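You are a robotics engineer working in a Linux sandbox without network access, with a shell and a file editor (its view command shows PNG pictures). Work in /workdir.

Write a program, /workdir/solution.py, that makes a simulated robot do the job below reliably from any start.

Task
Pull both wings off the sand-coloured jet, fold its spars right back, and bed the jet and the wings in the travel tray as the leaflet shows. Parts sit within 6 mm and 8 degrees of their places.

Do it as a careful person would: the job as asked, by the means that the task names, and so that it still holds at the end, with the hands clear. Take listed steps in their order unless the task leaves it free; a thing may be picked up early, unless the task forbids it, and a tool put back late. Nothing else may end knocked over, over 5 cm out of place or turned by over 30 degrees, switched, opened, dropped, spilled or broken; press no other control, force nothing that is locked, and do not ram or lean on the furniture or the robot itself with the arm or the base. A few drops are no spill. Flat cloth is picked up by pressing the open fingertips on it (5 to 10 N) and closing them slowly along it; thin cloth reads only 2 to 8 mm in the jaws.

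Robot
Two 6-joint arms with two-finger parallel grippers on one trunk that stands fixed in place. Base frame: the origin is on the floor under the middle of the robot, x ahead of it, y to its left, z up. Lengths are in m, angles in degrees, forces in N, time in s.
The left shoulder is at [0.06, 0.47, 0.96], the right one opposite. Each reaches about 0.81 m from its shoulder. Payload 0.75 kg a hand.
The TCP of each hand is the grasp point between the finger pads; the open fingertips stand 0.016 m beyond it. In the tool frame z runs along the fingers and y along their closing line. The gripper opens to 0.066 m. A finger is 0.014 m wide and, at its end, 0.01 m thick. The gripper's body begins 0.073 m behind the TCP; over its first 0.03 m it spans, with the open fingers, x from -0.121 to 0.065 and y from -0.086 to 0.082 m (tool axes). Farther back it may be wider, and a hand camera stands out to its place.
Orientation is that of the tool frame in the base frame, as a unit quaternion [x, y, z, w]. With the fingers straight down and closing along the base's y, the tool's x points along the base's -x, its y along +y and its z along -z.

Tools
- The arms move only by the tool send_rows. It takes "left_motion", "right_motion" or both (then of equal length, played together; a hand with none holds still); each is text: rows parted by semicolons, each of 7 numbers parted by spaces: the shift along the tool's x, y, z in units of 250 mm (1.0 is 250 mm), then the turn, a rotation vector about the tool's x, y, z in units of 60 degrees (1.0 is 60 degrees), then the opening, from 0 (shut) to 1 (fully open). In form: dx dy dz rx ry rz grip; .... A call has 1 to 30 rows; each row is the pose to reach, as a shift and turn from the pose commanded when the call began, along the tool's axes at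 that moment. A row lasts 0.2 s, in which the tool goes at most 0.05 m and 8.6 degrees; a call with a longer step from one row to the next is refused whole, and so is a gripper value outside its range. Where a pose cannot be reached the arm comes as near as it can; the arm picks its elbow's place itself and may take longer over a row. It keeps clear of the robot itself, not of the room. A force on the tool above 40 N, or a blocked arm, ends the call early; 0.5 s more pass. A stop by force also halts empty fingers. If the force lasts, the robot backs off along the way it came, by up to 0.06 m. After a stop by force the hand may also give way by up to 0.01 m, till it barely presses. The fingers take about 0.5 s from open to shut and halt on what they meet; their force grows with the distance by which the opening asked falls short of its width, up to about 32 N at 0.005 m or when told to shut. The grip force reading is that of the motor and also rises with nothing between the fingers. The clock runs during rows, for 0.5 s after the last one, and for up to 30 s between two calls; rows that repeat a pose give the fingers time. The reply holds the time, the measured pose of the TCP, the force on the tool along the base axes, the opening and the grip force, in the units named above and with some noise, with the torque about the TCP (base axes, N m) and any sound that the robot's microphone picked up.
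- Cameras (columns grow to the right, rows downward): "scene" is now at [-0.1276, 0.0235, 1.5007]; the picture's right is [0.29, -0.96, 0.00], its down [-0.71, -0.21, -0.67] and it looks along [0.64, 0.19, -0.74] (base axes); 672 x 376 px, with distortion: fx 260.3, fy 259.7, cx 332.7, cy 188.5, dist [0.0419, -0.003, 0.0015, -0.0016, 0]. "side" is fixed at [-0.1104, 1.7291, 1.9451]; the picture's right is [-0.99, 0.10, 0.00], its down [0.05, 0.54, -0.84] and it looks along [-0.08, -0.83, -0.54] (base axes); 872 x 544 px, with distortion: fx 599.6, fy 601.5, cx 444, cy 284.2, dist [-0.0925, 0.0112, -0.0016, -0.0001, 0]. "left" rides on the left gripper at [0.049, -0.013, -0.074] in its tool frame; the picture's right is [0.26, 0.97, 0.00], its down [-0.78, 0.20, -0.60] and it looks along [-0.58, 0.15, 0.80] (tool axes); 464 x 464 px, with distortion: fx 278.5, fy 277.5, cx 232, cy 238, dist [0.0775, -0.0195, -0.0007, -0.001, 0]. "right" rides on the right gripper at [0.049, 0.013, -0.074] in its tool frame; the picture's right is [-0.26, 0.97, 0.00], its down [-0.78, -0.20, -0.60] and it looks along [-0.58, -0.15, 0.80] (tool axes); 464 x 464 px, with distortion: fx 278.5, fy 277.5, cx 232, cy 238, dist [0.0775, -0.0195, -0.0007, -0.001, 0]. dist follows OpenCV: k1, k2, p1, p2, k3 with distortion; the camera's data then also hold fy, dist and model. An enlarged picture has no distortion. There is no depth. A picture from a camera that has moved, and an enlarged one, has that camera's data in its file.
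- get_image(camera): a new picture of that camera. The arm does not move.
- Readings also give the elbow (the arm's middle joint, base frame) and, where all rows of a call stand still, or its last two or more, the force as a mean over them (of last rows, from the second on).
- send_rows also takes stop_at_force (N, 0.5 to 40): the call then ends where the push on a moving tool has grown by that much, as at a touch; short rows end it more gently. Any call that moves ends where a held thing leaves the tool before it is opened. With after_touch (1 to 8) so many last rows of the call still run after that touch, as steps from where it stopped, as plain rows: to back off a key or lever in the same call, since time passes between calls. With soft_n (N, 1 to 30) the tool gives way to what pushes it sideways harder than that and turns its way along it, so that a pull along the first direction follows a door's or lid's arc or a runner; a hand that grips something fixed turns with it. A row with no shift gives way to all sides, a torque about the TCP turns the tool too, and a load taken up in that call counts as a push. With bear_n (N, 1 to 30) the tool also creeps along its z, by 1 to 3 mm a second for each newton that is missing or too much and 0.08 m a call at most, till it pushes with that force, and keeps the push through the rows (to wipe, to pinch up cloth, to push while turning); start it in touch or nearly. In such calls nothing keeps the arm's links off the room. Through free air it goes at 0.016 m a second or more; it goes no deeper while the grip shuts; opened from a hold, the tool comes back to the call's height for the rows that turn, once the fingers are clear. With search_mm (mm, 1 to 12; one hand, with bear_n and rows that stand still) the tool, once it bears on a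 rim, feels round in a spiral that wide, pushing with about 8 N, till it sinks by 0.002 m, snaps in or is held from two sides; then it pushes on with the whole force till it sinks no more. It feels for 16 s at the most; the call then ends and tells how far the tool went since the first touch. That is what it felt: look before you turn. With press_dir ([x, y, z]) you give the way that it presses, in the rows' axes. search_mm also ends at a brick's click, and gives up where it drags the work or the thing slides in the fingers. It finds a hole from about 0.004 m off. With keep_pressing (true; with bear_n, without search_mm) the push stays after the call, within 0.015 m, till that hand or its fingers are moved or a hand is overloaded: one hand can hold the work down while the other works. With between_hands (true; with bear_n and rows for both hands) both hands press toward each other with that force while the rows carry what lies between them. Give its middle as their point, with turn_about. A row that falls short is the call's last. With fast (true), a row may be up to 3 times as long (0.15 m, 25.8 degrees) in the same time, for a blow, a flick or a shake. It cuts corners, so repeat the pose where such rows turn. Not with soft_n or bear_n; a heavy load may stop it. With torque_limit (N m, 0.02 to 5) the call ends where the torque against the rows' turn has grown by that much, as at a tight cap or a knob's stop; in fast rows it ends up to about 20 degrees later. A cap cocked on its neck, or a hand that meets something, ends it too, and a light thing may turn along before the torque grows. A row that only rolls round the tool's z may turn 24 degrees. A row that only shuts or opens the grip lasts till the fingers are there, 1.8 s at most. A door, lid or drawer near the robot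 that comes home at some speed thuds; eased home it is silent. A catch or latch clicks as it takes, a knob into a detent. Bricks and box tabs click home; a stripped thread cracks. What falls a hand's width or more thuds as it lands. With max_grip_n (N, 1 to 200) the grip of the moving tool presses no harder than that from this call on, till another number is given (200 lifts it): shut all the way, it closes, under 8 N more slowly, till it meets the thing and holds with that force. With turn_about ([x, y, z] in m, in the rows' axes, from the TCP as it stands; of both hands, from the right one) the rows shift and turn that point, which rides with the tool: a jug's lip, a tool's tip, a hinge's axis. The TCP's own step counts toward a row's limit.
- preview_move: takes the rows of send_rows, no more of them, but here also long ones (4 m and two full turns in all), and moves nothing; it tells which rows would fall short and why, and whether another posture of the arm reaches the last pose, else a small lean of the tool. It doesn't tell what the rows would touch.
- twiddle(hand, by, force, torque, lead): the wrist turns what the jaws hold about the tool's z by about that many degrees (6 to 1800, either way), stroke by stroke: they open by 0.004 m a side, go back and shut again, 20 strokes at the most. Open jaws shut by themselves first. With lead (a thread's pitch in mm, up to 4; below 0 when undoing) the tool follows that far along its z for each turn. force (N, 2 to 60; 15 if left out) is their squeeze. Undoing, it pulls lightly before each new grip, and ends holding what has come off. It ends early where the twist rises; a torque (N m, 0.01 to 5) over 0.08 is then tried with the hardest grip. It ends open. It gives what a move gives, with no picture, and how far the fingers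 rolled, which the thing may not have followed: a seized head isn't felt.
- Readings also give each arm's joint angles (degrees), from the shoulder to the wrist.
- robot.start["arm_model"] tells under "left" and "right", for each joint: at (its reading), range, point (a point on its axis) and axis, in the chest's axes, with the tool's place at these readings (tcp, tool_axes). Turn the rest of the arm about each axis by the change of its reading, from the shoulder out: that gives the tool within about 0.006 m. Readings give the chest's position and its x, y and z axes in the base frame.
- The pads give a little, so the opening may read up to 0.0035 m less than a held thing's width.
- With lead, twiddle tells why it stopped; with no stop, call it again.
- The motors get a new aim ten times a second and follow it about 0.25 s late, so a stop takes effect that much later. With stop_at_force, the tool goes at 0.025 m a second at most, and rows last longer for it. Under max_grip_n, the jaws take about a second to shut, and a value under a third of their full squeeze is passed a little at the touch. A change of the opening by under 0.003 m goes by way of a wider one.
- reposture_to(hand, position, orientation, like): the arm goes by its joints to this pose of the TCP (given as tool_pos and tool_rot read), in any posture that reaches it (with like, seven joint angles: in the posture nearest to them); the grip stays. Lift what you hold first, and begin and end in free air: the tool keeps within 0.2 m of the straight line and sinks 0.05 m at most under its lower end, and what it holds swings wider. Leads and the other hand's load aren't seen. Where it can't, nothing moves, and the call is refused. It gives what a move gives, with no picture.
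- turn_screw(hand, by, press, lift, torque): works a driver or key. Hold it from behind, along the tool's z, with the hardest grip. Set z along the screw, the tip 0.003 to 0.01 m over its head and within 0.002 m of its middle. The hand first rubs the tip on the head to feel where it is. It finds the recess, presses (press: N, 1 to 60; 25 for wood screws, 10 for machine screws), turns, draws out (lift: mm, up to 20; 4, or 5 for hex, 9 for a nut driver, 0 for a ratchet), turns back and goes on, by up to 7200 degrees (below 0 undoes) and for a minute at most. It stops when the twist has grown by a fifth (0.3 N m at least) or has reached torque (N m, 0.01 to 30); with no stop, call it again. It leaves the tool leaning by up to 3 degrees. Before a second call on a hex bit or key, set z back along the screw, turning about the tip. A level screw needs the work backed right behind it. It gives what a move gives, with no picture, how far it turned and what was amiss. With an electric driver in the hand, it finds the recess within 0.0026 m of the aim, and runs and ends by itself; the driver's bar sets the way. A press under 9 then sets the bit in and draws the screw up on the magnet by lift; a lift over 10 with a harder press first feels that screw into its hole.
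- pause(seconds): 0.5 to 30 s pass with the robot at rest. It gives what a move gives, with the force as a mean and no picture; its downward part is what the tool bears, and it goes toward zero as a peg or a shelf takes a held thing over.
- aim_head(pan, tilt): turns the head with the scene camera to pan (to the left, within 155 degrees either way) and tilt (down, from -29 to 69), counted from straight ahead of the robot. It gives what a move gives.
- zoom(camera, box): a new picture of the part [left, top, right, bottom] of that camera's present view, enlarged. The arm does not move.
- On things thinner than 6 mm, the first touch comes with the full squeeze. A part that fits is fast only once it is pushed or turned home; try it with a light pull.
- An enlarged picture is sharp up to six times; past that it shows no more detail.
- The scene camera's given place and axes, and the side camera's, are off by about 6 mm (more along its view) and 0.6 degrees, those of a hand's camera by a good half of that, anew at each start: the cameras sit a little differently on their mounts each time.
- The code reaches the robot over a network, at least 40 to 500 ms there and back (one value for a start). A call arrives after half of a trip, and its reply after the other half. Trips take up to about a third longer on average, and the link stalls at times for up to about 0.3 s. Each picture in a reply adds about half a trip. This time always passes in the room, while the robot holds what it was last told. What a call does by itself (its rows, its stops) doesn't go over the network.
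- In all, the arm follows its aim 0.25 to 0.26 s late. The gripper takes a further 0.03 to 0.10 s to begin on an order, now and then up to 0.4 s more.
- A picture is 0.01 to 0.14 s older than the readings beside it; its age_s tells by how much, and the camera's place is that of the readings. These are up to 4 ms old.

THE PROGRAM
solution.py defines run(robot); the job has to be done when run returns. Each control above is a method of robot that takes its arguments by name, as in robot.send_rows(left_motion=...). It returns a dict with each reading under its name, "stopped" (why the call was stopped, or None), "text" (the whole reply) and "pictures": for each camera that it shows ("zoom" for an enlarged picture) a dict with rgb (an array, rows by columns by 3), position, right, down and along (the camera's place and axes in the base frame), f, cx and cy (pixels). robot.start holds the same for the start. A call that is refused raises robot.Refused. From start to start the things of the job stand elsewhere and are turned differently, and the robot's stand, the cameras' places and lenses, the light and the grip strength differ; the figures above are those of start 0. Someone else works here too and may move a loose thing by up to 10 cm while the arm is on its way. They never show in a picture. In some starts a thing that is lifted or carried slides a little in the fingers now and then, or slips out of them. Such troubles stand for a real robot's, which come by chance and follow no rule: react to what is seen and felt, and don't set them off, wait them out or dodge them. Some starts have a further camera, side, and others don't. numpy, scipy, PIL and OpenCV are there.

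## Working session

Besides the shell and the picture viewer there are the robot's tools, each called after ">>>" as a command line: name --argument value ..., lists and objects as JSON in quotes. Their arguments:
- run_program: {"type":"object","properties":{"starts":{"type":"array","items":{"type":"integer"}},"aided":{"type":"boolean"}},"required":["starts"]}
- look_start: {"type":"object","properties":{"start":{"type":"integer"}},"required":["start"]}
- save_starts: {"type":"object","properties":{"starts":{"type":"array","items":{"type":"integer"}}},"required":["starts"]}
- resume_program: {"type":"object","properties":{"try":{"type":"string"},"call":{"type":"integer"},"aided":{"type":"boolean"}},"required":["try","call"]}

Start 0 reads:
t: 0.0
left_tool_pos: [0.4411, 0.3275, 0.982]
left_tool_rot: [0.0, 1.0, 0.003, -0.008]
left_ft_force: [-0.5, -0.1, 0.7]
left_torque: [-0.06, -0.01, 0.04]
left_width: 0.066
left_gripper_force: 0.0
left_joint angles: [20.5, 11.2, 0.0, 90.6, 0.0, 79.2, 20.4]
left_elbow: [0.1692, 0.428, 1.2455]
right_tool_pos: [0.2728, -0.0925, 1.0782]
right_tool_rot: [-0.002, 1.0, -0.006, -0.003]
right_ft_force: [-1.0, 0.3, 0.0]
right_torque: [0.03, 0.0, -0.01]
right_width: 0.066
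right_gripper_force: 0.0
right_joint angles: [60.6, 16.0, 0.0, 65.2, 0.0, 99.6, 60.3]
right_elbow: [0.1314, -0.348, 1.2325]
chest position: [-0.0, -0.0001, 0.96]
chest axes: [[1.0, 0.0004, 0.0], [-0.0004, 1.0, 0.0], [0.0, 0.0, 1.0]]
head pan, tilt: [16.6, 47.9]
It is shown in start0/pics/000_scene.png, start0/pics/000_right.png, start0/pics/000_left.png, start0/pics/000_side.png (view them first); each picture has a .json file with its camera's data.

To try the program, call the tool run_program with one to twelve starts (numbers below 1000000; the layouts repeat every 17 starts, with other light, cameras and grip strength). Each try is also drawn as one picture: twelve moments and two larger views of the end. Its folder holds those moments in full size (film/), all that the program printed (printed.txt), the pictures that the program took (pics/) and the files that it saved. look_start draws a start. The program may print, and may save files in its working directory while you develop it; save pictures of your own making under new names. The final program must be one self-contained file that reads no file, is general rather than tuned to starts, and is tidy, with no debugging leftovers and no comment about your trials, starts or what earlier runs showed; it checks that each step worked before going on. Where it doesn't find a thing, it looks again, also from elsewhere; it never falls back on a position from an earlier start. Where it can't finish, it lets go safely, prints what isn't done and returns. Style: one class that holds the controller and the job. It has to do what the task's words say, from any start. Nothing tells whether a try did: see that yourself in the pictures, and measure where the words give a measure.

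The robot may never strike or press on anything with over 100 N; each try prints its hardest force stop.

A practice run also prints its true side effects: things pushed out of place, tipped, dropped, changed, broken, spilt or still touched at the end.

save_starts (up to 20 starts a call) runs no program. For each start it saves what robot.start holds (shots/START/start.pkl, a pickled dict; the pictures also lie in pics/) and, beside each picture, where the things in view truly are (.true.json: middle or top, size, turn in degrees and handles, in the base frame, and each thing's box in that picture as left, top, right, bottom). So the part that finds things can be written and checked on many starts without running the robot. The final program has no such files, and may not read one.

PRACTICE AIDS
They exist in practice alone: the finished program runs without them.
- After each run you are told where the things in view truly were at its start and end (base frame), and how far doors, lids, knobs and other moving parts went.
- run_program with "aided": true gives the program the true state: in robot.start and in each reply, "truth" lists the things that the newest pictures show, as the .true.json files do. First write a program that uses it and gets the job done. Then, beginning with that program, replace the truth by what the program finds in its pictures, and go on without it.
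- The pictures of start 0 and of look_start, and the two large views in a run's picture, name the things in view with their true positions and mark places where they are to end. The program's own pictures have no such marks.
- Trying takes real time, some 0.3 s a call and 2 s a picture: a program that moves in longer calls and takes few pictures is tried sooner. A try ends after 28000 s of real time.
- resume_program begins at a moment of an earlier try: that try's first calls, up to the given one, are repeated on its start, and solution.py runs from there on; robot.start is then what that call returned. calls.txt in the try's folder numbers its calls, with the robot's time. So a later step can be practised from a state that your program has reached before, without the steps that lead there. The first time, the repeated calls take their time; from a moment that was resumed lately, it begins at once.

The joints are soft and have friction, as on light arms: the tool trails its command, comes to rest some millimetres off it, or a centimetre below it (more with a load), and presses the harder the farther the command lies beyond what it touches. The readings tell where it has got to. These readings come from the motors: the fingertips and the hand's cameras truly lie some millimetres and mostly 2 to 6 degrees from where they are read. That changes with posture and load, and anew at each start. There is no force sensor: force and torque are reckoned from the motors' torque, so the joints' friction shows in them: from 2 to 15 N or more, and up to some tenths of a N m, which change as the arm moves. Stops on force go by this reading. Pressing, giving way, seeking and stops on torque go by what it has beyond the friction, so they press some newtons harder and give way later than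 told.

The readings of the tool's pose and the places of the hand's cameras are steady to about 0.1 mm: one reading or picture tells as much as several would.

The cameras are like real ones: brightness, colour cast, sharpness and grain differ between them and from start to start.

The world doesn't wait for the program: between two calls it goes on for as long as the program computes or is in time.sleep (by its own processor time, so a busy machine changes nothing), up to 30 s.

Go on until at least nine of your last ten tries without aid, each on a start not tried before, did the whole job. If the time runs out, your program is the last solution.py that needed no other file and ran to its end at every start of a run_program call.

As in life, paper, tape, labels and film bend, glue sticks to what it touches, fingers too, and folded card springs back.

```bash
cd /workdir; ls -laR . | head -60; for f in start0/pics/*.json; do echo $f; cat $f; echo; done
```

```text
.:
total 16
drwxr-xr-x  4 agent agent 4096 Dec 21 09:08 .
drwxr-xr-x 22 root  root  4096 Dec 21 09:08 ..
drwxr-xr-x  2 agent agent 4096 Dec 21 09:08 pics
drwxr-xr-x  3 agent agent 4096 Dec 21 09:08 start0

./pics:
total 8
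drwxr-xr-x 2 agent agent 4096 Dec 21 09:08 .
drwxr-xr-x 4 agent agent 4096 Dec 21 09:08 ..

./start0:
total 12
drwxr-xr-x 3 agent agent 4096 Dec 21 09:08 .
drwxr-xr-x 4 agent agent 4096 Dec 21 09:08 ..
drwxr-xr-x 2 agent agent 4096 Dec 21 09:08 pics

./start0/pics:
total 1480
drwxr-xr-x 2 agent agent   4096 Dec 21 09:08 .
drwxr-xr-x 3 agent agent   4096 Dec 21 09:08 ..
-rw-r--r-- 1 agent agent    276 Jan  1  1970 000_left.json
-rw-r--r-- 1 agent agent 272573 Jan  1  1970 000_left.png
-rw-r--r-- 1 agent agent    280 Jan  1  1970 000_right.json
-rw-r--r-- 1 agent agent 289743 Jan  1  1970 000_right.png
-rw-r--r-- 1 agent agent    277 Jan  1  1970 000_scene.json
-rw-r--r-- 1 agent agent 329939 Jan  1  1970 000_scene.png
-rw-r--r-- 1 agent agent    277 Jan  1  1970 000_side.json
-rw-r--r-- 1 agent agent 593401 Jan  1  1970 000_side.png
start0/pics/000_left.json
{"position": [0.3935, 0.3133, 1.0572], "right": [-0.2559, 0.9666, 0.0087], "down": [0.7855, 0.2027, 0.5848], "along": [0.5635, 0.1565, -0.8111], "f": 278.5, "cx": 232.0, "cy": 238.0, "fy": 277.5, "dist": [0.0775, -0.0195, -0.0007, -0.001, 0], "model": "radial", "age_s": 0.04}
start0/pics/000_right.json
{"position": [0.2243, -0.0783, 1.1513], "right": [0.2509, 0.9679, -0.0154], "down": [0.7819, -0.1933, 0.5927], "along": [0.5706, -0.1608, -0.8053], "f": 278.5, "cx": 232.0, "cy": 238.0, "fy": 277.5, "dist": [0.0775, -0.0195, -0.0007, -0.001, 0], "model": "radial", "age_s": 0.045}
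start0/pics/000_scene.json
{"position": [-0.1276, 0.0235, 1.5007], "right": [0.2857, -0.9583, 0.0], "down": [-0.7107, -0.2119, -0.6708], "along": [0.6428, 0.1916, -0.7416], "f": 260.3, "cx": 332.7, "cy": 188.5, "fy": 259.7, "dist": [0.0419, -0.003, 0.0015, -0.0016, 0], "model": "radial", "age_s": 0.027}
start0/pics/000_side.json
{"position": [-0.1104, 1.7291, 1.9451], "right": [-0.995, 0.0996, 0.0], "down": [0.0542, 0.5417, -0.8388], "along": [-0.0836, -0.8347, -0.5444], "f": 599.6, "cx": 444.0, "cy": 284.2, "fy": 601.5, "dist": [-0.0925, 0.0112, -0.0016, -0.0001, 0], "model": "radial", "age_s": 0.09}
```

View /workdir/start0/pics/000_scene.png

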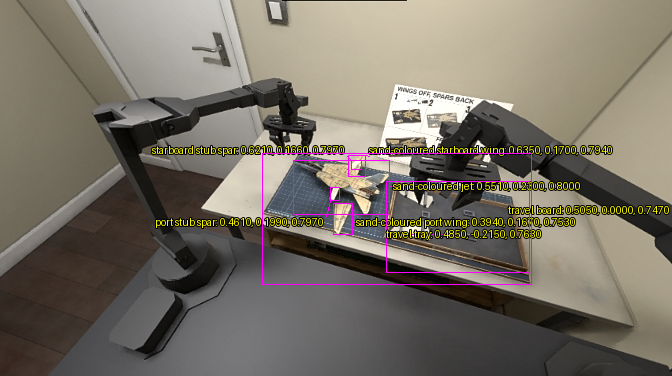

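View /workdir/start0/pics/000_right.png

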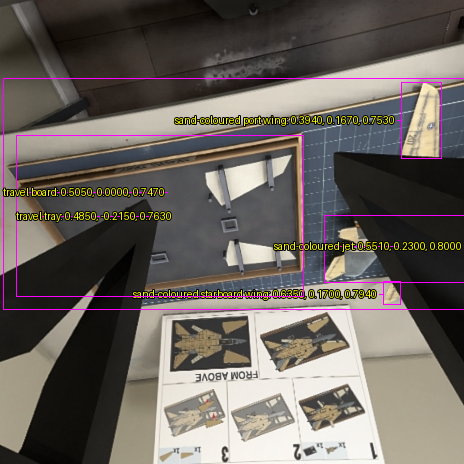

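View /workdir/start0/pics/000_left.png

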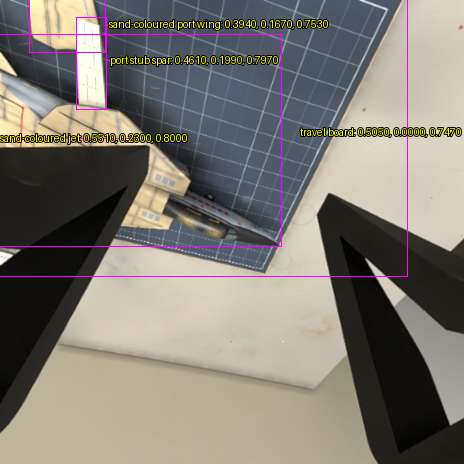

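View /workdir/start0/pics/000_side.png

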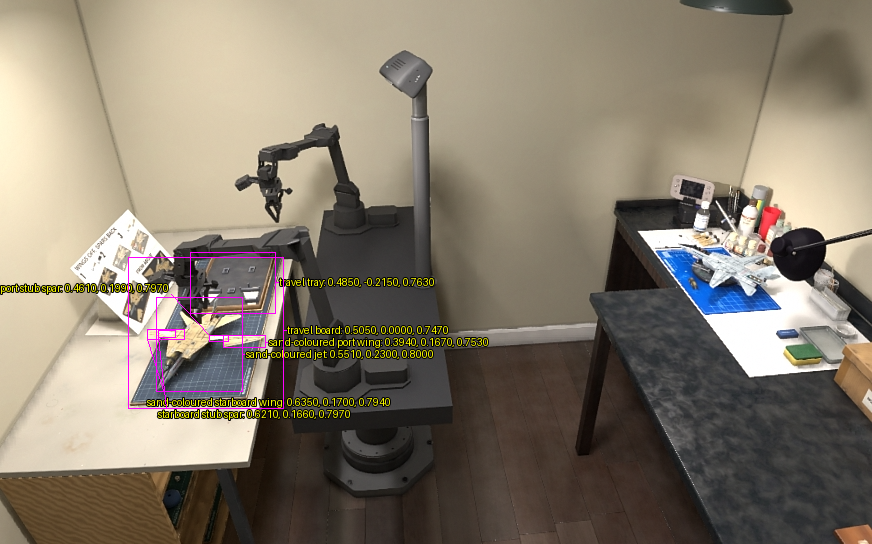

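>>> save_starts --starts '[0,1,2,3,4,5,6,7,8,9,10,11,12,13,14,15,16]'

```text
shots/0: start.pkl, pics/000_scene.true.json, pics/000_right.true.json, pics/000_left.true.json, pics/000_side.true.json
shots/1: start.pkl, pics/000_scene.true.json, pics/000_right.true.json, pics/000_left.true.json, pics/000_side.true.json
shots/2: start.pkl, pics/000_scene.true.json, pics/000_right.true.json, pics/000_left.true.json, pics/000_side.true.json
shots/3: start.pkl, pics/000_scene.true.json, pics/000_right.true.json, pics/000_left.true.json, pics/000_side.true.json
shots/4: start.pkl, pics/000_scene.true.json, pics/000_right.true.json, pics/000_left.true.json, pics/000_side.true.json
shots/5: start.pkl, pics/000_scene.true.json, pics/000_right.true.json, pics/000_left.true.json, pics/000_side.true.json
shots/6: start.pkl, pics/000_scene.true.json, pics/000_right.true.json, pics/000_left.true.json, pics/000_side.true.json
shots/7: start.pkl, pics/000_scene.true.json, pics/000_right.true.json, pics/000_left.true.json, pics/000_side.true.json
shots/8: start.pkl, pics/000_scene.true.json, pics/000_right.true.json, pics/000_left.true.json, pics/000_side.true.json
shots/9: start.pkl, pics/000_scene.true.json, pics/000_right.true.json, pics/000_left.true.json, pics/000_side.true.json
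shots/10: start.pkl, pics/000_scene.true.json, pics/000_right.true.json, pics/000_left.true.json, pics/000_side.true.json
shots/11: start.pkl, pics/000_scene.true.json, pics/000_right.true.json, pics/000_left.true.json, pics/000_side.true.json
shots/12: start.pkl, pics/000_scene.true.json, pics/000_right.true.json, pics/000_left.true.json, pics/000_side.true.json
shots/13: start.pkl, pics/000_scene.true.json, pics/000_right.true.json, pics/000_left.true.json, pics/000_side.true.json
shots/14: start.pkl, pics/000_scene.true.json, pics/000_right.true.json, pics/000_left.true.json, pics/000_side.true.json
shots/15: start.pkl, pics/000_scene.true.json, pics/000_right.true.json, pics/000_left.true.json, pics/000_side.true.json
shots/16: start.pkl, pics/000_scene.true.json, pics/000_right.true.json, pics/000_left.true.json, pics/000_side.true.json
```

```bash
cd /workdir; ls -R shots/0; cat shots/0/pics/000_scene.true.json; echo; python3 -c "
import pickle
d=pickle.load(open('shots/0/start.pkl','rb'))
for k,v in d.items():
    if k=='pictures':
        for c,p in v.items(): print(c,{kk:(vv if kk!='rgb' else vv.shape) for kk,vv in p.items()})
    else: print(k,':',v)
"; nproc; free -g; python3 -V; pip list 2>/dev/null
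```

```text
shots/0:
pics
start.pkl

shots/0/pics:
000_left.json
000_left.png
000_left.true.json
000_right.json
000_right.png
000_right.true.json
000_scene.json
000_scene.png
000_scene.true.json
000_side.json
000_side.png
000_side.true.json
{"time_s": 0.0, "things": [{"name": "sand-coloured jet", "centre": [0.551, 0.23, 0.8], "size": [0.38, 0.219, 0.1], "yaw": -102.0, "tilt": 0, "foot_top_z": [0.75, 0.85], "box": [293, 160, 389, 214]}, {"name": "sand-coloured port wing", "centre": [0.394, 0.167, 0.753], "size": [0.065, 0.13, 0.005], "yaw": -97.0, "tilt": 0, "foot_top_z": [0.75, 0.755], "box": [333, 203, 352, 234]}, {"name": "sand-coloured starboard wing", "centre": [0.635, 0.17, 0.794], "size": [0.065, 0.13, 0.005], "yaw": -90.0, "tilt": 3, "foot_top_z": [0.789, 0.8], "box": [348, 155, 365, 176]}, {"name": "port stub spar", "centre": [0.461, 0.199, 0.797], "handles": [[0.437, 0.199, 0.797]], "moves": "turns", "axis": [0.0, 0.0, 1.0], "pivot": [0.487, 0.199, 0.797], "now": 0.0, "shut_open": [48.0, 0.0], "box": [330, 187, 339, 200]}, {"name": "starboard stub spar", "centre": [0.621, 0.166, 0.797], "handles": [[0.643, 0.157, 0.797]], "moves": "turns", "axis": [0.0, 0.0, -1.0], "pivot": [0.597, 0.177, 0.797], "now": 0.0, "shut_open": [48.0, 0.0], "box": [351, 160, 361, 169]}, {"name": "travel tray", "centre": [0.485, -0.215, 0.763], "size": [0.41, 0.246, 0.027], "yaw": -90.0, "tilt": 0, "foot_top_z": [0.75, 0.777], "box": [386, 181, 529, 272]}, {"name": "travel board", "centre": [0.505, 0.0, 0.747], "size": [0.86, 0.34, 0.015], "yaw": -90.0, "tilt": 0, "foot_top_z": [0.74, 0.755], "box": [262, 153, 531, 284]}]}
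stopped : None
text : t: 0.0
left_tool_pos: [0.4411, 0.3275, 0.982]
left_tool_rot: [0.0, 1.0, 0.003, -0.008]
left_ft_force: [-0.5, -0.1, 0.7]
left_torque: [-0.06, -0.01, 0.04]
left_width: 0.066
left_gripper_force: 0.0
left_joint angles: [20.5, 11.2, 0.0, 90.6, 0.0, 79.2, 20.4]
left_elbow: [0.1692, 0.428, 1.2455]
right_tool_pos: [0.2728, -0.0925, 1.0782]
right_tool_rot: [-0.002, 1.0, -0.006, -0.003]
right_ft_force: [-1.0, 0.3, 0.0]
right_torque: [0.03, 0.0, -0.01]
right_width: 0.066
right_gripper_force: 0.0
right_joint angles: [60.6, 16.0, 0.0, 65.2, 0.0, 99.6, 60.3]
right_elbow: [0.1314, -0.348, 1.2325]
chest position: [-0.0, -0.0001, 0.96]
chest axes: [[1.0, 0.0004, 0.0], [-0.0004, 1.0, 0.0], [0.0, 0.0, 1.0]]
head pan, tilt: [16.6, 47.9]
t : 0.0
left_tool_pos : [0.4411, 0.3275, 0.982]
left_tool_rot : [0.0, 1.0, 0.003, -0.008]
left_ft_force : [-0.5, -0.1, 0.7]
left_torque : [-0.06, -0.01, 0.04]
left_width : 0.066
left_gripper_force : 0.0
left_joint angles : [20.5, 11.2, 0.0, 90.6, 0.0, 79.2, 20.4]
left_elbow : [0.1692, 0.428, 1.2455]
right_tool_pos : [0.2728, -0.0925, 1.0782]
right_tool_rot : [-0.002, 1.0, -0.006, -0.003]
right_ft_force : [-1.0, 0.3, 0.0]
right_torque : [0.03, 0.0, -0.01]
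right_width : 0.066
right_gripper_force : 0.0
right_joint angles : [60.6, 16.0, 0.0, 65.2, 0.0, 99.6, 60.3]
right_elbow : [0.1314, -0.348, 1.2325]
chest position : [-0.0, -0.0001, 0.96]
chest axes : [[1.0, 0.0004, 0.0], [-0.0004, 1.0, 0.0], [0.0, 0.0, 1.0]]
head pan, tilt : [16.6, 47.9]
scene {'position': array([-0.1276,  0.0235,  1.5007]), 'right': array([ 0.2857, -0.9583,  0.    ]), 'down': array([-0.7107, -0.2119, -0.6708]), 'along': array([ 0.6428,  0.1916, -0.7416]), 'f': 260.3, 'cx': 332.7, 'cy': 188.5, 'fy': 259.7, 'dist': array([ 0.0419, -0.003 ,  0.0015, -0.0016,  0.    ]), 'model': 'radial', 'age_s': 0.027, 'rgb': (376, 672, 3)}
right {'position': array([ 0.2243, -0.0783,  1.1513]), 'right': array([ 0.2509,  0.9679, -0.0154]), 'down': array([ 0.7819, -0.1933,  0.5927]), 'along': array([ 0.5706, -0.1608, -0.8053]), 'f': 278.5, 'cx': 232.0, 'cy': 238.0, 'fy': 277.5, 'dist': array([ 0.0775, -0.0195, -0.0007, -0.001 ,  0.    ]), 'model': 'radial', 'age_s': 0.045, 'rgb': (464, 464, 3)}
left {'position': array([0.3935, 0.3133, 1.0572]), 'right': array([-0.2559,  0.9666,  0.0087]), 'down': array([0.7855, 0.2027, 0.5848]), 'along': array([ 0.5635,  0.1565, -0.8111]), 'f': 278.5, 'cx': 232.0, 'cy': 238.0, 'fy': 277.5, 'dist': array([ 0.0775, -0.0195, -0.0007, -0.001 ,  0.    ]), 'model': 'radial', 'age_s': 0.04, 'rgb': (464, 464, 3)}
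side {'position': array([-0.1104,  1.7291,  1.9451]), 'right': array([-0.995 ,  0.0996,  0.    ]), 'down': array([ 0.0542,  0.5417, -0.8388]), 'along': array([-0.0836, -0.8347, -0.5444]), 'f': 599.6, 'cx': 444.0, 'cy': 284.2, 'fy': 601.5, 'dist': array([-0.0925,  0.0112, -0.0016, -0.0001,  0.    ]), 'model': 'radial', 'age_s': 0.09, 'rgb': (544, 872, 3)}
arm_model : {'left': {'at': [20.5, 11.17, 0.0, 90.58, 0.03, 79.2, 20.39], 'range': [[-175.0, 175.0], [-104.0, 70.0], [0.0, 0.0], [2.0, 178.0], [-175.0, 175.0], [-105.0, 126.0], [-175.0, 175.0]], 'point': [[0.06, 0.47, -0.048], [0.06, 0.47, 0.0], [0.06, 0.47, 0.0], [0.1692, 0.4292, 0.2828], [0.3526, 0.3606, 0.242], [0.4443, 0.3263, 0.2217], [0.4426, 0.3269, 0.1169]], 'axis': [[0.0, 0.0, -1.0], [0.3503, 0.9366, 0.0], [0.0, 0.0, 0.0], [0.3503, 0.9366, 0.0], [-0.917, 0.3429, 0.2037], [0.3502, 0.9367, -0.0005], [0.0157, -0.0054, 0.9999]], 'slides': [False, False, False, False, False, False, False], 'tcp': [0.4412, 0.3274, 0.0219], 'tool_axes': [[-0.9999, 0.0011, 0.0149], [0.0012, 1.0, 0.0053], [-0.0149, 0.0054, -0.9999]]}, 'right': {'at': [60.57, 15.98, 0.0, 65.23, 0.03, 99.65, 60.3], 'range': [[-175.0, 175.0], [-104.0, 70.0], [0.0, 0.0], [2.0, 178.0], [-175.0, 175.0], [-105.0, 126.0], [-175.0, 175.0]], 'point': [[0.06, -0.47, -0.0481], [0.06, -0.47, 0.0], [0.06, -0.47, 0.0], [0.1287, -0.3482, 0.272], [0.2258, -0.1761, 0.3026], [0.2744, -0.09, 0.3179], [0.2736, -0.0913, 0.2131]], 'axis': [[0.0, 0.0, 1.0], [-0.871, 0.4914, 0.0], [0.0, 0.0, 0.0], [-0.871, 0.4914, 0.0], [0.4856, 0.8607, 0.1528], [-0.871, 0.4913, 0.0004], [-0.0077, -0.0128, -0.9999]], 'slides': [False, False, False, False, False, False, False], 'tcp': [0.2729, -0.0926, 0.1181], 'tool_axes': [[-1.0, -0.0039, 0.007], [-0.0039, 0.9999, -0.0128], [-0.0069, -0.0128, -0.9999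]]}}
2
               total        used        free      shared  buff/cache   available
Mem:               3           0           3           0           0           3
Swap:              0           0           0
Python 3.13.15
```

```bash
cd /workdir; python3 -c "
import json
for s in range(17):
    seen={}
    for c in ['scene','left','right','side']:
        try: d=json.load(open(f'shots/{s}/pics/000_{c}.true.json'))
        except: continue
        for t in d['things']: seen.setdefault(t['name'],t)
    print('---',s)
    for n,t in seen.items():
        t=dict(t); t.pop('box',None); t.pop('name'); t.pop('moves',None);t.pop('shut_open',None)
        print('  ',n,t)
"; python3 -c "
import numpy,scipy,cv2,PIL;print(numpy.__version__,scipy.__version__,cv2.__version__,PIL.__version__)
import importlib
for m in ['matplotlib','sklearn','torch','skimage','numba','mujoco']:
    print(m, importlib.util.find_spec(m) is not None)
"; which gcc g++ cc
```

```text
--- 0
   sand-coloured jet {'centre': [0.551, 0.23, 0.8], 'size': [0.38, 0.219, 0.1], 'yaw': -102.0, 'tilt': 0, 'foot_top_z': [0.75, 0.85]}
   sand-coloured port wing {'centre': [0.394, 0.167, 0.753], 'size': [0.065, 0.13, 0.005], 'yaw': -97.0, 'tilt': 0, 'foot_top_z': [0.75, 0.755]}
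   sand-coloured starboard wing {'centre': [0.635, 0.17, 0.794], 'size': [0.065, 0.13, 0.005], 'yaw': -90.0, 'tilt': 3, 'foot_top_z': [0.789, 0.8]}
   port stub spar {'centre': [0.461, 0.199, 0.797], 'handles': [[0.437, 0.199, 0.797]], 'axis': [0.0, 0.0, 1.0], 'pivot': [0.487, 0.199, 0.797], 'now': 0.0}
   starboard stub spar {'centre': [0.621, 0.166, 0.797], 'handles': [[0.643, 0.157, 0.797]], 'axis': [0.0, 0.0, -1.0], 'pivot': [0.597, 0.177, 0.797], 'now': 0.0}
   travel tray {'centre': [0.485, -0.215, 0.763], 'size': [0.41, 0.246, 0.027], 'yaw': -90.0, 'tilt': 0, 'foot_top_z': [0.75, 0.777]}
   travel board {'centre': [0.505, 0.0, 0.747], 'size': [0.86, 0.34, 0.015], 'yaw': -90.0, 'tilt': 0, 'foot_top_z': [0.74, 0.755]}
--- 1
   sand-coloured jet {'centre': [0.497, 0.241, 0.8], 'size': [0.38, 0.219, 0.1], 'yaw': -35.0, 'tilt': 0, 'foot_top_z': [0.75, 0.85]}
   sand-coloured port wing {'centre': [0.345, 0.119, 0.753], 'size': [0.065, 0.13, 0.005], 'yaw': -90.0, 'tilt': 0, 'foot_top_z': [0.75, 0.755]}
   sand-coloured starboard wing {'centre': [0.581, 0.118, 0.792], 'size': [0.065, 0.13, 0.005], 'yaw': -88.0, 'tilt': 8, 'foot_top_z': [0.78, 0.805]}
   travel board {'centre': [0.455, -0.05, 0.747], 'size': [0.86, 0.34, 0.015], 'yaw': -90.0, 'tilt': 0, 'foot_top_z': [0.74, 0.755]}
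   travel tray {'centre': [0.435, -0.265, 0.763], 'size': [0.41, 0.246, 0.027], 'yaw': -90.0, 'tilt': 0, 'foot_top_z': [0.75, 0.777]}
   port stub spar {'centre': [0.49, 0.146, 0.797], 'handles': [[0.48, 0.124, 0.797]], 'axis': [0.0, 0.0, 1.0], 'pivot': [0.5, 0.17, 0.797], 'now': 0.0}
--- 2
   sand-coloured jet {'centre': [0.543, 0.236, 0.8], 'size': [0.38, 0.219, 0.1], 'yaw': -80.0, 'tilt': 0, 'foot_top_z': [0.75, 0.85]}
   sand-coloured port wing {'centre': [0.445, 0.161, 0.753], 'size': [0.065, 0.13, 0.005], 'yaw': -96.0, 'tilt': 0, 'foot_top_z': [0.75, 0.755]}
   sand-coloured starboard wing {'centre': [0.685, 0.169, 0.753], 'size': [0.065, 0.13, 0.005], 'yaw': -89.0, 'tilt': 0, 'foot_top_z': [0.75, 0.755]}
   port stub spar {'centre': [0.471, 0.175, 0.797], 'handles': [[0.448, 0.166, 0.797]], 'axis': [0.0, 0.0, 1.0], 'pivot': [0.495, 0.184, 0.797], 'now': 0.0}
   starboard stub spar {'centre': [0.631, 0.202, 0.797], 'handles': [[0.655, 0.201, 0.797]], 'axis': [0.0, 0.0, -1.0], 'pivot': [0.605, 0.203, 0.797], 'now': 0.0}
   travel board {'centre': [0.555, 0.0, 0.747], 'size': [0.86, 0.34, 0.015], 'yaw': -90.0, 'tilt': 0, 'foot_top_z': [0.74, 0.755]}
   travel tray {'centre': [0.535, -0.215, 0.763], 'size': [0.41, 0.246, 0.027], 'yaw': -90.0, 'tilt': 0, 'foot_top_z': [0.75, 0.777]}
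--- 3
   sand-coloured jet {'centre': [0.452, 0.217, 0.8], 'size': [0.38, 0.219, 0.1], 'yaw': -98.0, 'tilt': 0, 'foot_top_z': [0.75, 0.85]}
   sand-coloured port wing {'centre': [0.347, 0.067, 0.808], 'size': [0.065, 0.13, 0.005], 'yaw': -90.0, 'tilt': 13, 'foot_top_z': [0.79, 0.826]}
   sand-coloured starboard wing {'centre': [0.581, 0.068, 0.753], 'size': [0.065, 0.13, 0.005], 'yaw': -87.0, 'tilt': 0, 'foot_top_z': [0.75, 0.755]}
   port stub spar {'centre': [0.364, 0.181, 0.797], 'handles': [[0.34, 0.179, 0.797]], 'axis': [0.0, 0.0, 1.0], 'pivot': [0.39, 0.183, 0.797], 'now': 0.0}
   travel board {'centre': [0.455, -0.1, 0.747], 'size': [0.86, 0.34, 0.015], 'yaw': -90.0, 'tilt': 0, 'foot_top_z': [0.74, 0.755]}
   starboard stub spar {'centre': [0.526, 0.158, 0.797], 'handles': [[0.548, 0.149, 0.797]], 'axis': [0.0, 0.0, -1.0], 'pivot': [0.501, 0.167, 0.797], 'now': 0.0}
   travel tray {'centre': [0.435, -0.315, 0.763], 'size': [0.41, 0.246, 0.027], 'yaw': -90.0, 'tilt': 0, 'foot_top_z': [0.75, 0.777]}
--- 4
   sand-coloured jet {'centre': [0.497, 0.278, 0.8], 'size': [0.38, 0.219, 0.1], 'yaw': -133.0, 'tilt': 0, 'foot_top_z': [0.75, 0.85]}
   sand-coloured port wing {'centre': [0.347, 0.118, 0.753], 'size': [0.065, 0.13, 0.005], 'yaw': -101.0, 'tilt': 0, 'foot_top_z': [0.75, 0.755]}
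   sand-coloured starboard wing {'centre': [0.585, 0.119, 0.753], 'size': [0.065, 0.13, 0.005], 'yaw': -90.0, 'tilt': 0, 'foot_top_z': [0.75, 0.755]}
   travel board {'centre': [0.455, -0.05, 0.747], 'size': [0.86, 0.34, 0.015], 'yaw': -90.0, 'tilt': 0, 'foot_top_z': [0.74, 0.755]}
   port stub spar {'centre': [0.405, 0.298, 0.797], 'handles': [[0.384, 0.31, 0.797]], 'axis': [0.0, 0.0, 1.0], 'pivot': [0.427, 0.285, 0.797], 'now': 0.0}
   travel tray {'centre': [0.435, -0.265, 0.763], 'size': [0.41, 0.246, 0.027], 'yaw': -90.0, 'tilt': 0, 'foot_top_z': [0.75, 0.777]}
   starboard stub spar {'centre': [0.524, 0.187, 0.797], 'handles': [[0.538, 0.168, 0.797]], 'axis': [0.0, 0.0, -1.0], 'pivot': [0.509, 0.209, 0.797], 'now': 0.0}
--- 5
   sand-coloured jet {'centre': [0.489, 0.297, 0.8], 'size': [0.38, 0.219, 0.1], 'yaw': -24.0, 'tilt': 0, 'foot_top_z': [0.75, 0.85]}
   sand-coloured port wing {'centre': [0.395, 0.169, 0.753], 'size': [0.065, 0.13, 0.005], 'yaw': -90.0, 'tilt': 0, 'foot_top_z': [0.75, 0.755]}
   sand-coloured starboard wing {'centre': [0.705, 0.155, 0.749], 'size': [0.065, 0.13, 0.005], 'yaw': -90.0, 'tilt': 7, 'foot_top_z': [0.738, 0.76]}
   port stub spar {'centre': [0.501, 0.203, 0.797], 'handles': [[0.496, 0.18, 0.797]], 'axis': [0.0, 0.0, 1.0], 'pivot': [0.506, 0.229, 0.797], 'now': 0.0}
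   starboard stub spar {'centre': [0.566, 0.352, 0.797], 'handles': [[0.58, 0.372, 0.797]], 'axis': [0.0, 0.0, -1.0], 'pivot': [0.551, 0.331, 0.797], 'now': 0.0}
   travel board {'centre': [0.505, 0.0, 0.747], 'size': [0.86, 0.34, 0.015], 'yaw': -90.0, 'tilt': 0, 'foot_top_z': [0.74, 0.755]}
   travel tray {'centre': [0.485, -0.215, 0.763], 'size': [0.41, 0.246, 0.027], 'yaw': -90.0, 'tilt': 0, 'foot_top_z': [0.75, 0.777]}
--- 6
   sand-coloured jet {'centre': [0.534, 0.234, 0.8], 'size': [0.38, 0.219, 0.1], 'yaw': -129.0, 'tilt': 0, 'foot_top_z': [0.75, 0.85]}
   sand-coloured port wing {'centre': [0.346, 0.108, 0.753], 'size': [0.065, 0.13, 0.005], 'yaw': -96.0, 'tilt': 0, 'foot_top_z': [0.75, 0.755]}
   sand-coloured starboard wing {'centre': [0.584, 0.118, 0.753], 'size': [0.065, 0.13, 0.005], 'yaw': -90.0, 'tilt': 0, 'foot_top_z': [0.75, 0.755]}
   port stub spar {'centre': [0.44, 0.247, 0.797], 'handles': [[0.419, 0.257, 0.797]], 'axis': [0.0, 0.0, 1.0], 'pivot': [0.463, 0.235, 0.797], 'now': 0.0}
   travel board {'centre': [0.455, -0.05, 0.747], 'size': [0.86, 0.34, 0.015], 'yaw': -90.0, 'tilt': 0, 'foot_top_z': [0.74, 0.755]}
   starboard stub spar {'centre': [0.568, 0.145, 0.797], 'handles': [[0.583, 0.127, 0.797]], 'axis': [0.0, 0.0, -1.0], 'pivot': [0.551, 0.165, 0.797], 'now': 0.0}
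   travel tray {'centre': [0.435, -0.265, 0.763], 'size': [0.41, 0.246, 0.027], 'yaw': -90.0, 'tilt': 0, 'foot_top_z': [0.75, 0.777]}
--- 7
   sand-coloured jet {'centre': [0.51, 0.254, 0.8], 'size': [0.38, 0.219, 0.1], 'yaw': -105.0, 'tilt': 0, 'foot_top_z': [0.75, 0.85]}
   sand-coloured port wing {'centre': [0.391, 0.172, 0.803], 'size': [0.065, 0.13, 0.005], 'yaw': -91.0, 'tilt': 6, 'foot_top_z': [0.794, 0.812]}
   sand-coloured starboard wing {'centre': [0.637, 0.17, 0.797], 'size': [0.065, 0.13, 0.005], 'yaw': -97.0, 'tilt': 8, 'foot_top_z': [0.789, 0.806]}
   port stub spar {'centre': [0.419, 0.229, 0.797], 'handles': [[0.395, 0.23, 0.797]], 'axis': [0.0, 0.0, 1.0], 'pivot': [0.445, 0.228, 0.797], 'now': 0.0}
   travel board {'centre': [0.505, 0.0, 0.747], 'size': [0.86, 0.34, 0.015], 'yaw': -90.0, 'tilt': 0, 'foot_top_z': [0.74, 0.755]}
   travel tray {'centre': [0.485, -0.215, 0.763], 'size': [0.41, 0.246, 0.027], 'yaw': -90.0, 'tilt': 0, 'foot_top_z': [0.75, 0.777]}
   starboard stub spar {'centre': [0.576, 0.186, 0.797], 'handles': [[0.597, 0.174, 0.797]], 'axis': [0.0, 0.0, -1.0], 'pivot': [0.553, 0.199, 0.797], 'now': 1.5}
--- 8
   sand-coloured jet {'centre': [0.485, 0.254, 0.8], 'size': [0.38, 0.219, 0.1], 'yaw': -95.0, 'tilt': 0, 'foot_top_z': [0.75, 0.85]}
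   sand-coloured port wing {'centre': [0.335, 0.128, 0.753], 'size': [0.065, 0.13, 0.005], 'yaw': -60.0, 'tilt': 0, 'foot_top_z': [0.75, 0.755]}
   sand-coloured starboard wing {'centre': [0.626, 0.131, 0.753], 'size': [0.065, 0.13, 0.005], 'yaw': -115.0, 'tilt': 0, 'foot_top_z': [0.75, 0.755]}
   port stub spar {'centre': [0.4, 0.212, 0.797], 'handles': [[0.376, 0.209, 0.797]], 'axis': [0.0, 0.0, 1.0], 'pivot': [0.426, 0.216, 0.797], 'now': 0.0}
   starboard stub spar {'centre': [0.562, 0.199, 0.797], 'handles': [[0.585, 0.192, 0.797]], 'axis': [0.0, 0.0, -1.0], 'pivot': [0.537, 0.207, 0.797], 'now': 0.0}
   travel tray {'centre': [0.435, -0.265, 0.763], 'size': [0.41, 0.246, 0.027], 'yaw': -90.0, 'tilt': 0, 'foot_top_z': [0.75, 0.777]}
   travel board {'centre': [0.455, -0.05, 0.747], 'size': [0.86, 0.34, 0.015], 'yaw': -90.0, 'tilt': 0, 'foot_top_z': [0.74, 0.755]}
--- 9
   sand-coloured jet {'centre': [0.574, 0.248, 0.8], 'size': [0.38, 0.219, 0.1], 'yaw': -86.0, 'tilt': 0, 'foot_top_z': [0.75, 0.85]}
   sand-coloured port wing {'centre': [0.445, 0.118, 0.753], 'size': [0.065, 0.13, 0.005], 'yaw': -84.0, 'tilt': 0, 'foot_top_z': [0.75, 0.755]}
   sand-coloured starboard wing {'centre': [0.717, 0.137, 0.753], 'size': [0.065, 0.13, 0.005], 'yaw': -132.0, 'tilt': 0, 'foot_top_z': [0.75, 0.755]}
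   travel board {'centre': [0.555, -0.05, 0.747], 'size': [0.86, 0.34, 0.015], 'yaw': -90.0, 'tilt': 0, 'foot_top_z': [0.74, 0.755]}
   travel tray {'centre': [0.535, -0.265, 0.763], 'size': [0.41, 0.246, 0.027], 'yaw': -90.0, 'tilt': 0, 'foot_top_z': [0.75, 0.777]}
   port stub spar {'centre': [0.496, 0.194, 0.797], 'handles': [[0.473, 0.187, 0.797]], 'axis': [0.0, 0.0, 1.0], 'pivot': [0.521, 0.201, 0.797], 'now': 0.0}
--- 10
   sand-coloured jet {'centre': [0.515, 0.175, 0.8], 'size': [0.38, 0.219, 0.1], 'yaw': -90.0, 'tilt': 0, 'foot_top_z': [0.75, 0.85]}
   sand-coloured port wing {'centre': [0.395, 0.119, 0.797], 'size': [0.065, 0.13, 0.005], 'yaw': -90.0, 'tilt': 0, 'foot_top_z': [0.794, 0.799]}
   sand-coloured starboard wing {'centre': [0.635, 0.119, 0.797], 'size': [0.065, 0.13, 0.005], 'yaw': -90.0, 'tilt': 0, 'foot_top_z': [0.794, 0.799]}
   port stub spar {'centre': [0.434, 0.127, 0.797], 'handles': [[0.41, 0.121, 0.797]], 'axis': [0.0, 0.0, 1.0], 'pivot': [0.459, 0.132, 0.797], 'now': 0.0}
   travel board {'centre': [0.505, -0.05, 0.747], 'size': [0.86, 0.34, 0.015], 'yaw': -90.0, 'tilt': 0, 'foot_top_z': [0.74, 0.755]}
   travel tray {'centre': [0.485, -0.265, 0.763], 'size': [0.41, 0.246, 0.027], 'yaw': -90.0, 'tilt': 0, 'foot_top_z': [0.75, 0.777]}
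--- 11
   sand-coloured jet {'centre': [0.467, 0.215, 0.8], 'size': [0.38, 0.219, 0.1], 'yaw': -56.0, 'tilt': 0, 'foot_top_z': [0.75, 0.85]}
   sand-coloured port wing {'centre': [0.395, 0.118, 0.753], 'size': [0.065, 0.13, 0.005], 'yaw': -89.0, 'tilt': 0, 'foot_top_z': [0.75, 0.755]}
   sand-coloured starboard wing {'centre': [0.635, 0.119, 0.794], 'size': [0.065, 0.13, 0.005], 'yaw': -90.0, 'tilt': 3, 'foot_top_z': [0.789, 0.8]}
   port stub spar {'centre': [0.426, 0.13, 0.797], 'handles': [[0.409, 0.112, 0.797]], 'axis': [0.0, 0.0, 1.0], 'pivot': [0.444, 0.148, 0.797], 'now': 0.0}
   starboard stub spar {'centre': [0.562, 0.22, 0.797], 'handles': [[0.584, 0.229, 0.797]], 'axis': [0.0, 0.0, -1.0], 'pivot': [0.537, 0.21, 0.797], 'now': 0.0}
   travel board {'centre': [0.505, -0.05, 0.747], 'size': [0.86, 0.34, 0.015], 'yaw': -90.0, 'tilt': 0, 'foot_top_z': [0.74, 0.755]}
   travel tray {'centre': [0.485, -0.265, 0.763], 'size': [0.41, 0.246, 0.027], 'yaw': -90.0, 'tilt': 0, 'foot_top_z': [0.75, 0.777]}
--- 12
   sand-coloured jet {'centre': [0.5, 0.212, 0.8], 'size': [0.38, 0.219, 0.1], 'yaw': -112.0, 'tilt': 0, 'foot_top_z': [0.75, 0.85]}
   sand-coloured port wing {'centre': [0.342, 0.134, 0.753], 'size': [0.065, 0.13, 0.005], 'yaw': 134.0, 'tilt': 180, 'foot_top_z': [0.75, 0.755]}
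   sand-coloured starboard wing {'centre': [0.584, 0.119, 0.753], 'size': [0.065, 0.13, 0.005], 'yaw': -90.0, 'tilt': 0, 'foot_top_z': [0.75, 0.755]}
   port stub spar {'centre': [0.406, 0.197, 0.797], 'handles': [[0.383, 0.201, 0.797]], 'axis': [0.0, 0.0, 1.0], 'pivot': [0.432, 0.193, 0.797], 'now': 0.0}
   starboard stub spar {'centre': [0.558, 0.137, 0.797], 'handles': [[0.577, 0.124, 0.797]], 'axis': [0.0, 0.0, -1.0], 'pivot': [0.536, 0.151, 0.797], 'now': 0.0}
   travel board {'centre': [0.455, -0.05, 0.747], 'size': [0.86, 0.34, 0.015], 'yaw': -90.0, 'tilt': 0, 'foot_top_z': [0.74, 0.755]}
   travel tray {'centre': [0.435, -0.265, 0.763], 'size': [0.41, 0.246, 0.027], 'yaw': -90.0, 'tilt': 0, 'foot_top_z': [0.75, 0.777]}
--- 13
   sand-coloured jet {'centre': [0.575, 0.211, 0.796], 'size': [0.38, 0.219, 0.1], 'yaw': -153.0, 'tilt': 4, 'foot_top_z': [0.733, 0.859]}
   sand-coloured port wing {'centre': [0.345, 0.119, 0.753], 'size': [0.065, 0.13, 0.005], 'yaw': -90.0, 'tilt': 0, 'foot_top_z': [0.75, 0.755]}
   sand-coloured starboard wing {'centre': [0.592, 0.118, 0.762], 'size': [0.065, 0.13, 0.005], 'yaw': -80.0, 'tilt': 22, 'foot_top_z': [0.746, 0.777]}
   travel tray {'centre': [0.435, -0.265, 0.763], 'size': [0.41, 0.246, 0.027], 'yaw': -90.0, 'tilt': 0, 'foot_top_z': [0.75, 0.777]}
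   port stub spar {'centre': [0.495, 0.262, 0.796], 'handles': [[0.48, 0.28, 0.797]], 'axis': [0.06, 0.03, 1.0], 'pivot': [0.511, 0.241, 0.796], 'now': -0.0}
   travel board {'centre': [0.455, -0.05, 0.747], 'size': [0.86, 0.34, 0.015], 'yaw': -90.0, 'tilt': 0, 'foot_top_z': [0.74, 0.755]}
   starboard stub spar {'centre': [0.568, 0.116, 0.796], 'handles': [[0.574, 0.093, 0.797]], 'axis': [-0.06, -0.03, -1.0], 'pivot': [0.562, 0.141, 0.796], 'now': -0.0}
   travel leaflet {'centre': [0.77, -0.229, 0.873], 'size': [0.42, 0.193, 0.265], 'yaw': -89.0, 'tilt': 0, 'foot_top_z': [0.74, 1.005]}
--- 14
   sand-coloured jet {'centre': [0.613, 0.272, 0.8], 'size': [0.38, 0.219, 0.1], 'yaw': -123.0, 'tilt': 0, 'foot_top_z': [0.75, 0.85]}
   sand-coloured port wing {'centre': [0.393, 0.156, 0.753], 'size': [0.065, 0.13, 0.005], 'yaw': -111.0, 'tilt': 0, 'foot_top_z': [0.75, 0.755]}
   sand-coloured starboard wing {'centre': [0.656, 0.159, 0.77], 'size': [0.065, 0.13, 0.005], 'yaw': -97.0, 'tilt': 24, 'foot_top_z': [0.738, 0.802]}
   port stub spar {'centre': [0.518, 0.277, 0.797], 'handles': [[0.496, 0.285, 0.797]], 'axis': [0.0, 0.0, 1.0], 'pivot': [0.542, 0.267, 0.797], 'now': 0.0}
   starboard stub spar {'centre': [0.654, 0.187, 0.797], 'handles': [[0.671, 0.17, 0.797]], 'axis': [0.0, 0.0, -1.0], 'pivot': [0.636, 0.206, 0.797], 'now': 0.0}
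   travel board {'centre': [0.505, 0.0, 0.747], 'size': [0.86, 0.34, 0.015], 'yaw': -90.0, 'tilt': 0, 'foot_top_z': [0.74, 0.755]}
   travel tray {'centre': [0.485, -0.215, 0.763], 'size': [0.41, 0.246, 0.027], 'yaw': -90.0, 'tilt': 0, 'foot_top_z': [0.75, 0.777]}
--- 15
   sand-coloured jet {'centre': [0.55, 0.168, 0.8], 'size': [0.38, 0.219, 0.1], 'yaw': -111.0, 'tilt': 0, 'foot_top_z': [0.75, 0.85]}
   sand-coloured port wing {'centre': [0.408, 0.043, 0.8], 'size': [0.065, 0.13, 0.005], 'yaw': -73.0, 'tilt': 3, 'foot_top_z': [0.794, 0.806]}
   sand-coloured starboard wing {'centre': [0.655, 0.07, 0.796], 'size': [0.065, 0.13, 0.005], 'yaw': -82.0, 'tilt': 12, 'foot_top_z': [0.784, 0.809]}
   travel board {'centre': [0.505, -0.1, 0.747], 'size': [0.86, 0.34, 0.015], 'yaw': -90.0, 'tilt': 0, 'foot_top_z': [0.74, 0.755]}
   travel tray {'centre': [0.485, -0.315, 0.763], 'size': [0.41, 0.246, 0.027], 'yaw': -90.0, 'tilt': 0, 'foot_top_z': [0.75, 0.777]}
   port stub spar {'centre': [0.457, 0.152, 0.797], 'handles': [[0.433, 0.156, 0.797]], 'axis': [0.0, 0.0, 1.0], 'pivot': [0.482, 0.148, 0.797], 'now': 0.0}
   starboard stub spar {'centre': [0.608, 0.093, 0.797], 'handles': [[0.628, 0.079, 0.797]], 'axis': [0.0, 0.0, -1.0], 'pivot': [0.587, 0.109, 0.797], 'now': 3.3}
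--- 16
   sand-coloured jet {'centre': [0.515, 0.225, 0.8], 'size': [0.38, 0.219, 0.1], 'yaw': -90.0, 'tilt': 0, 'foot_top_z': [0.75, 0.85]}
   sand-coloured port wing {'centre': [0.395, 0.169, 0.797], 'size': [0.065, 0.13, 0.005], 'yaw': -90.0, 'tilt': 0, 'foot_top_z': [0.794, 0.799]}
   sand-coloured starboard wing {'centre': [0.635, 0.169, 0.797], 'size': [0.065, 0.13, 0.005], 'yaw': -90.0, 'tilt': 0, 'foot_top_z': [0.794, 0.799]}
   port stub spar {'centre': [0.434, 0.177, 0.797], 'handles': [[0.41, 0.171, 0.797]], 'axis': [0.0, 0.0, 1.0], 'pivot': [0.459, 0.182, 0.797], 'now': 0.0}
   travel tray {'centre': [0.485, -0.215, 0.763], 'size': [0.41, 0.246, 0.027], 'yaw': -90.0, 'tilt': 0, 'foot_top_z': [0.75, 0.777]}
   travel board {'centre': [0.505, 0.0, 0.747], 'size': [0.86, 0.34, 0.015], 'yaw': -90.0, 'tilt': 0, 'foot_top_z': [0.74, 0.755]}
2.3.5 1.16.1 4.12.0 12.3.0
matplotlib False
sklearn False
torch False
skimage False
numba False
mujoco Truewhich: no gcc in (/usr/local/sbin:/usr/local/bin:/usr/sbin:/usr/bin:/sbin:/bin)
which: no g++ in (/usr/local/sbin:/usr/local/bin:/usr/sbin:/usr/bin:/sbin:/bin)
which: no cc in (/usr/local/sbin:/usr/local/bin:/usr/sbin:/usr/bin:/sbin:/bin)
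```

```bash
cd /workdir; mkdir -p dev v; python3 -c "
import cv2,numpy as np
ims=[cv2.imread(f'shots/{s}/pics/000_scene.png') for s in range(17)]
print([i.shape for i in ims])
ims=[cv2.resize(i,(672,376)) for i in ims]
for s,i in enumerate(ims): cv2.putText(i,str(s),(10,30),0,1,(0,0,255),2)
ims.append(np.zeros_like(ims[0]))
cv2.imwrite('v/m1.png',np.vstack([np.hstack(ims[k*3:k*3+3]) for k in range(3)]))
cv2.imwrite('v/m2.png',np.vstack([np.hstack(ims[k*3:k*3+3]) for k in range(3,6)]))
"
```

```text
[(376, 672, 3), (376, 672, 3), (376, 672, 3), (376, 672, 3), (376, 672, 3), (376, 672, 3), (376, 672, 3), (376, 672, 3), (376, 672, 3), (376, 672, 3), (376, 672, 3), (376, 672, 3), (376, 672, 3), (376, 672, 3), (376, 672, 3), (376, 672, 3), (376, 672, 3)]
```

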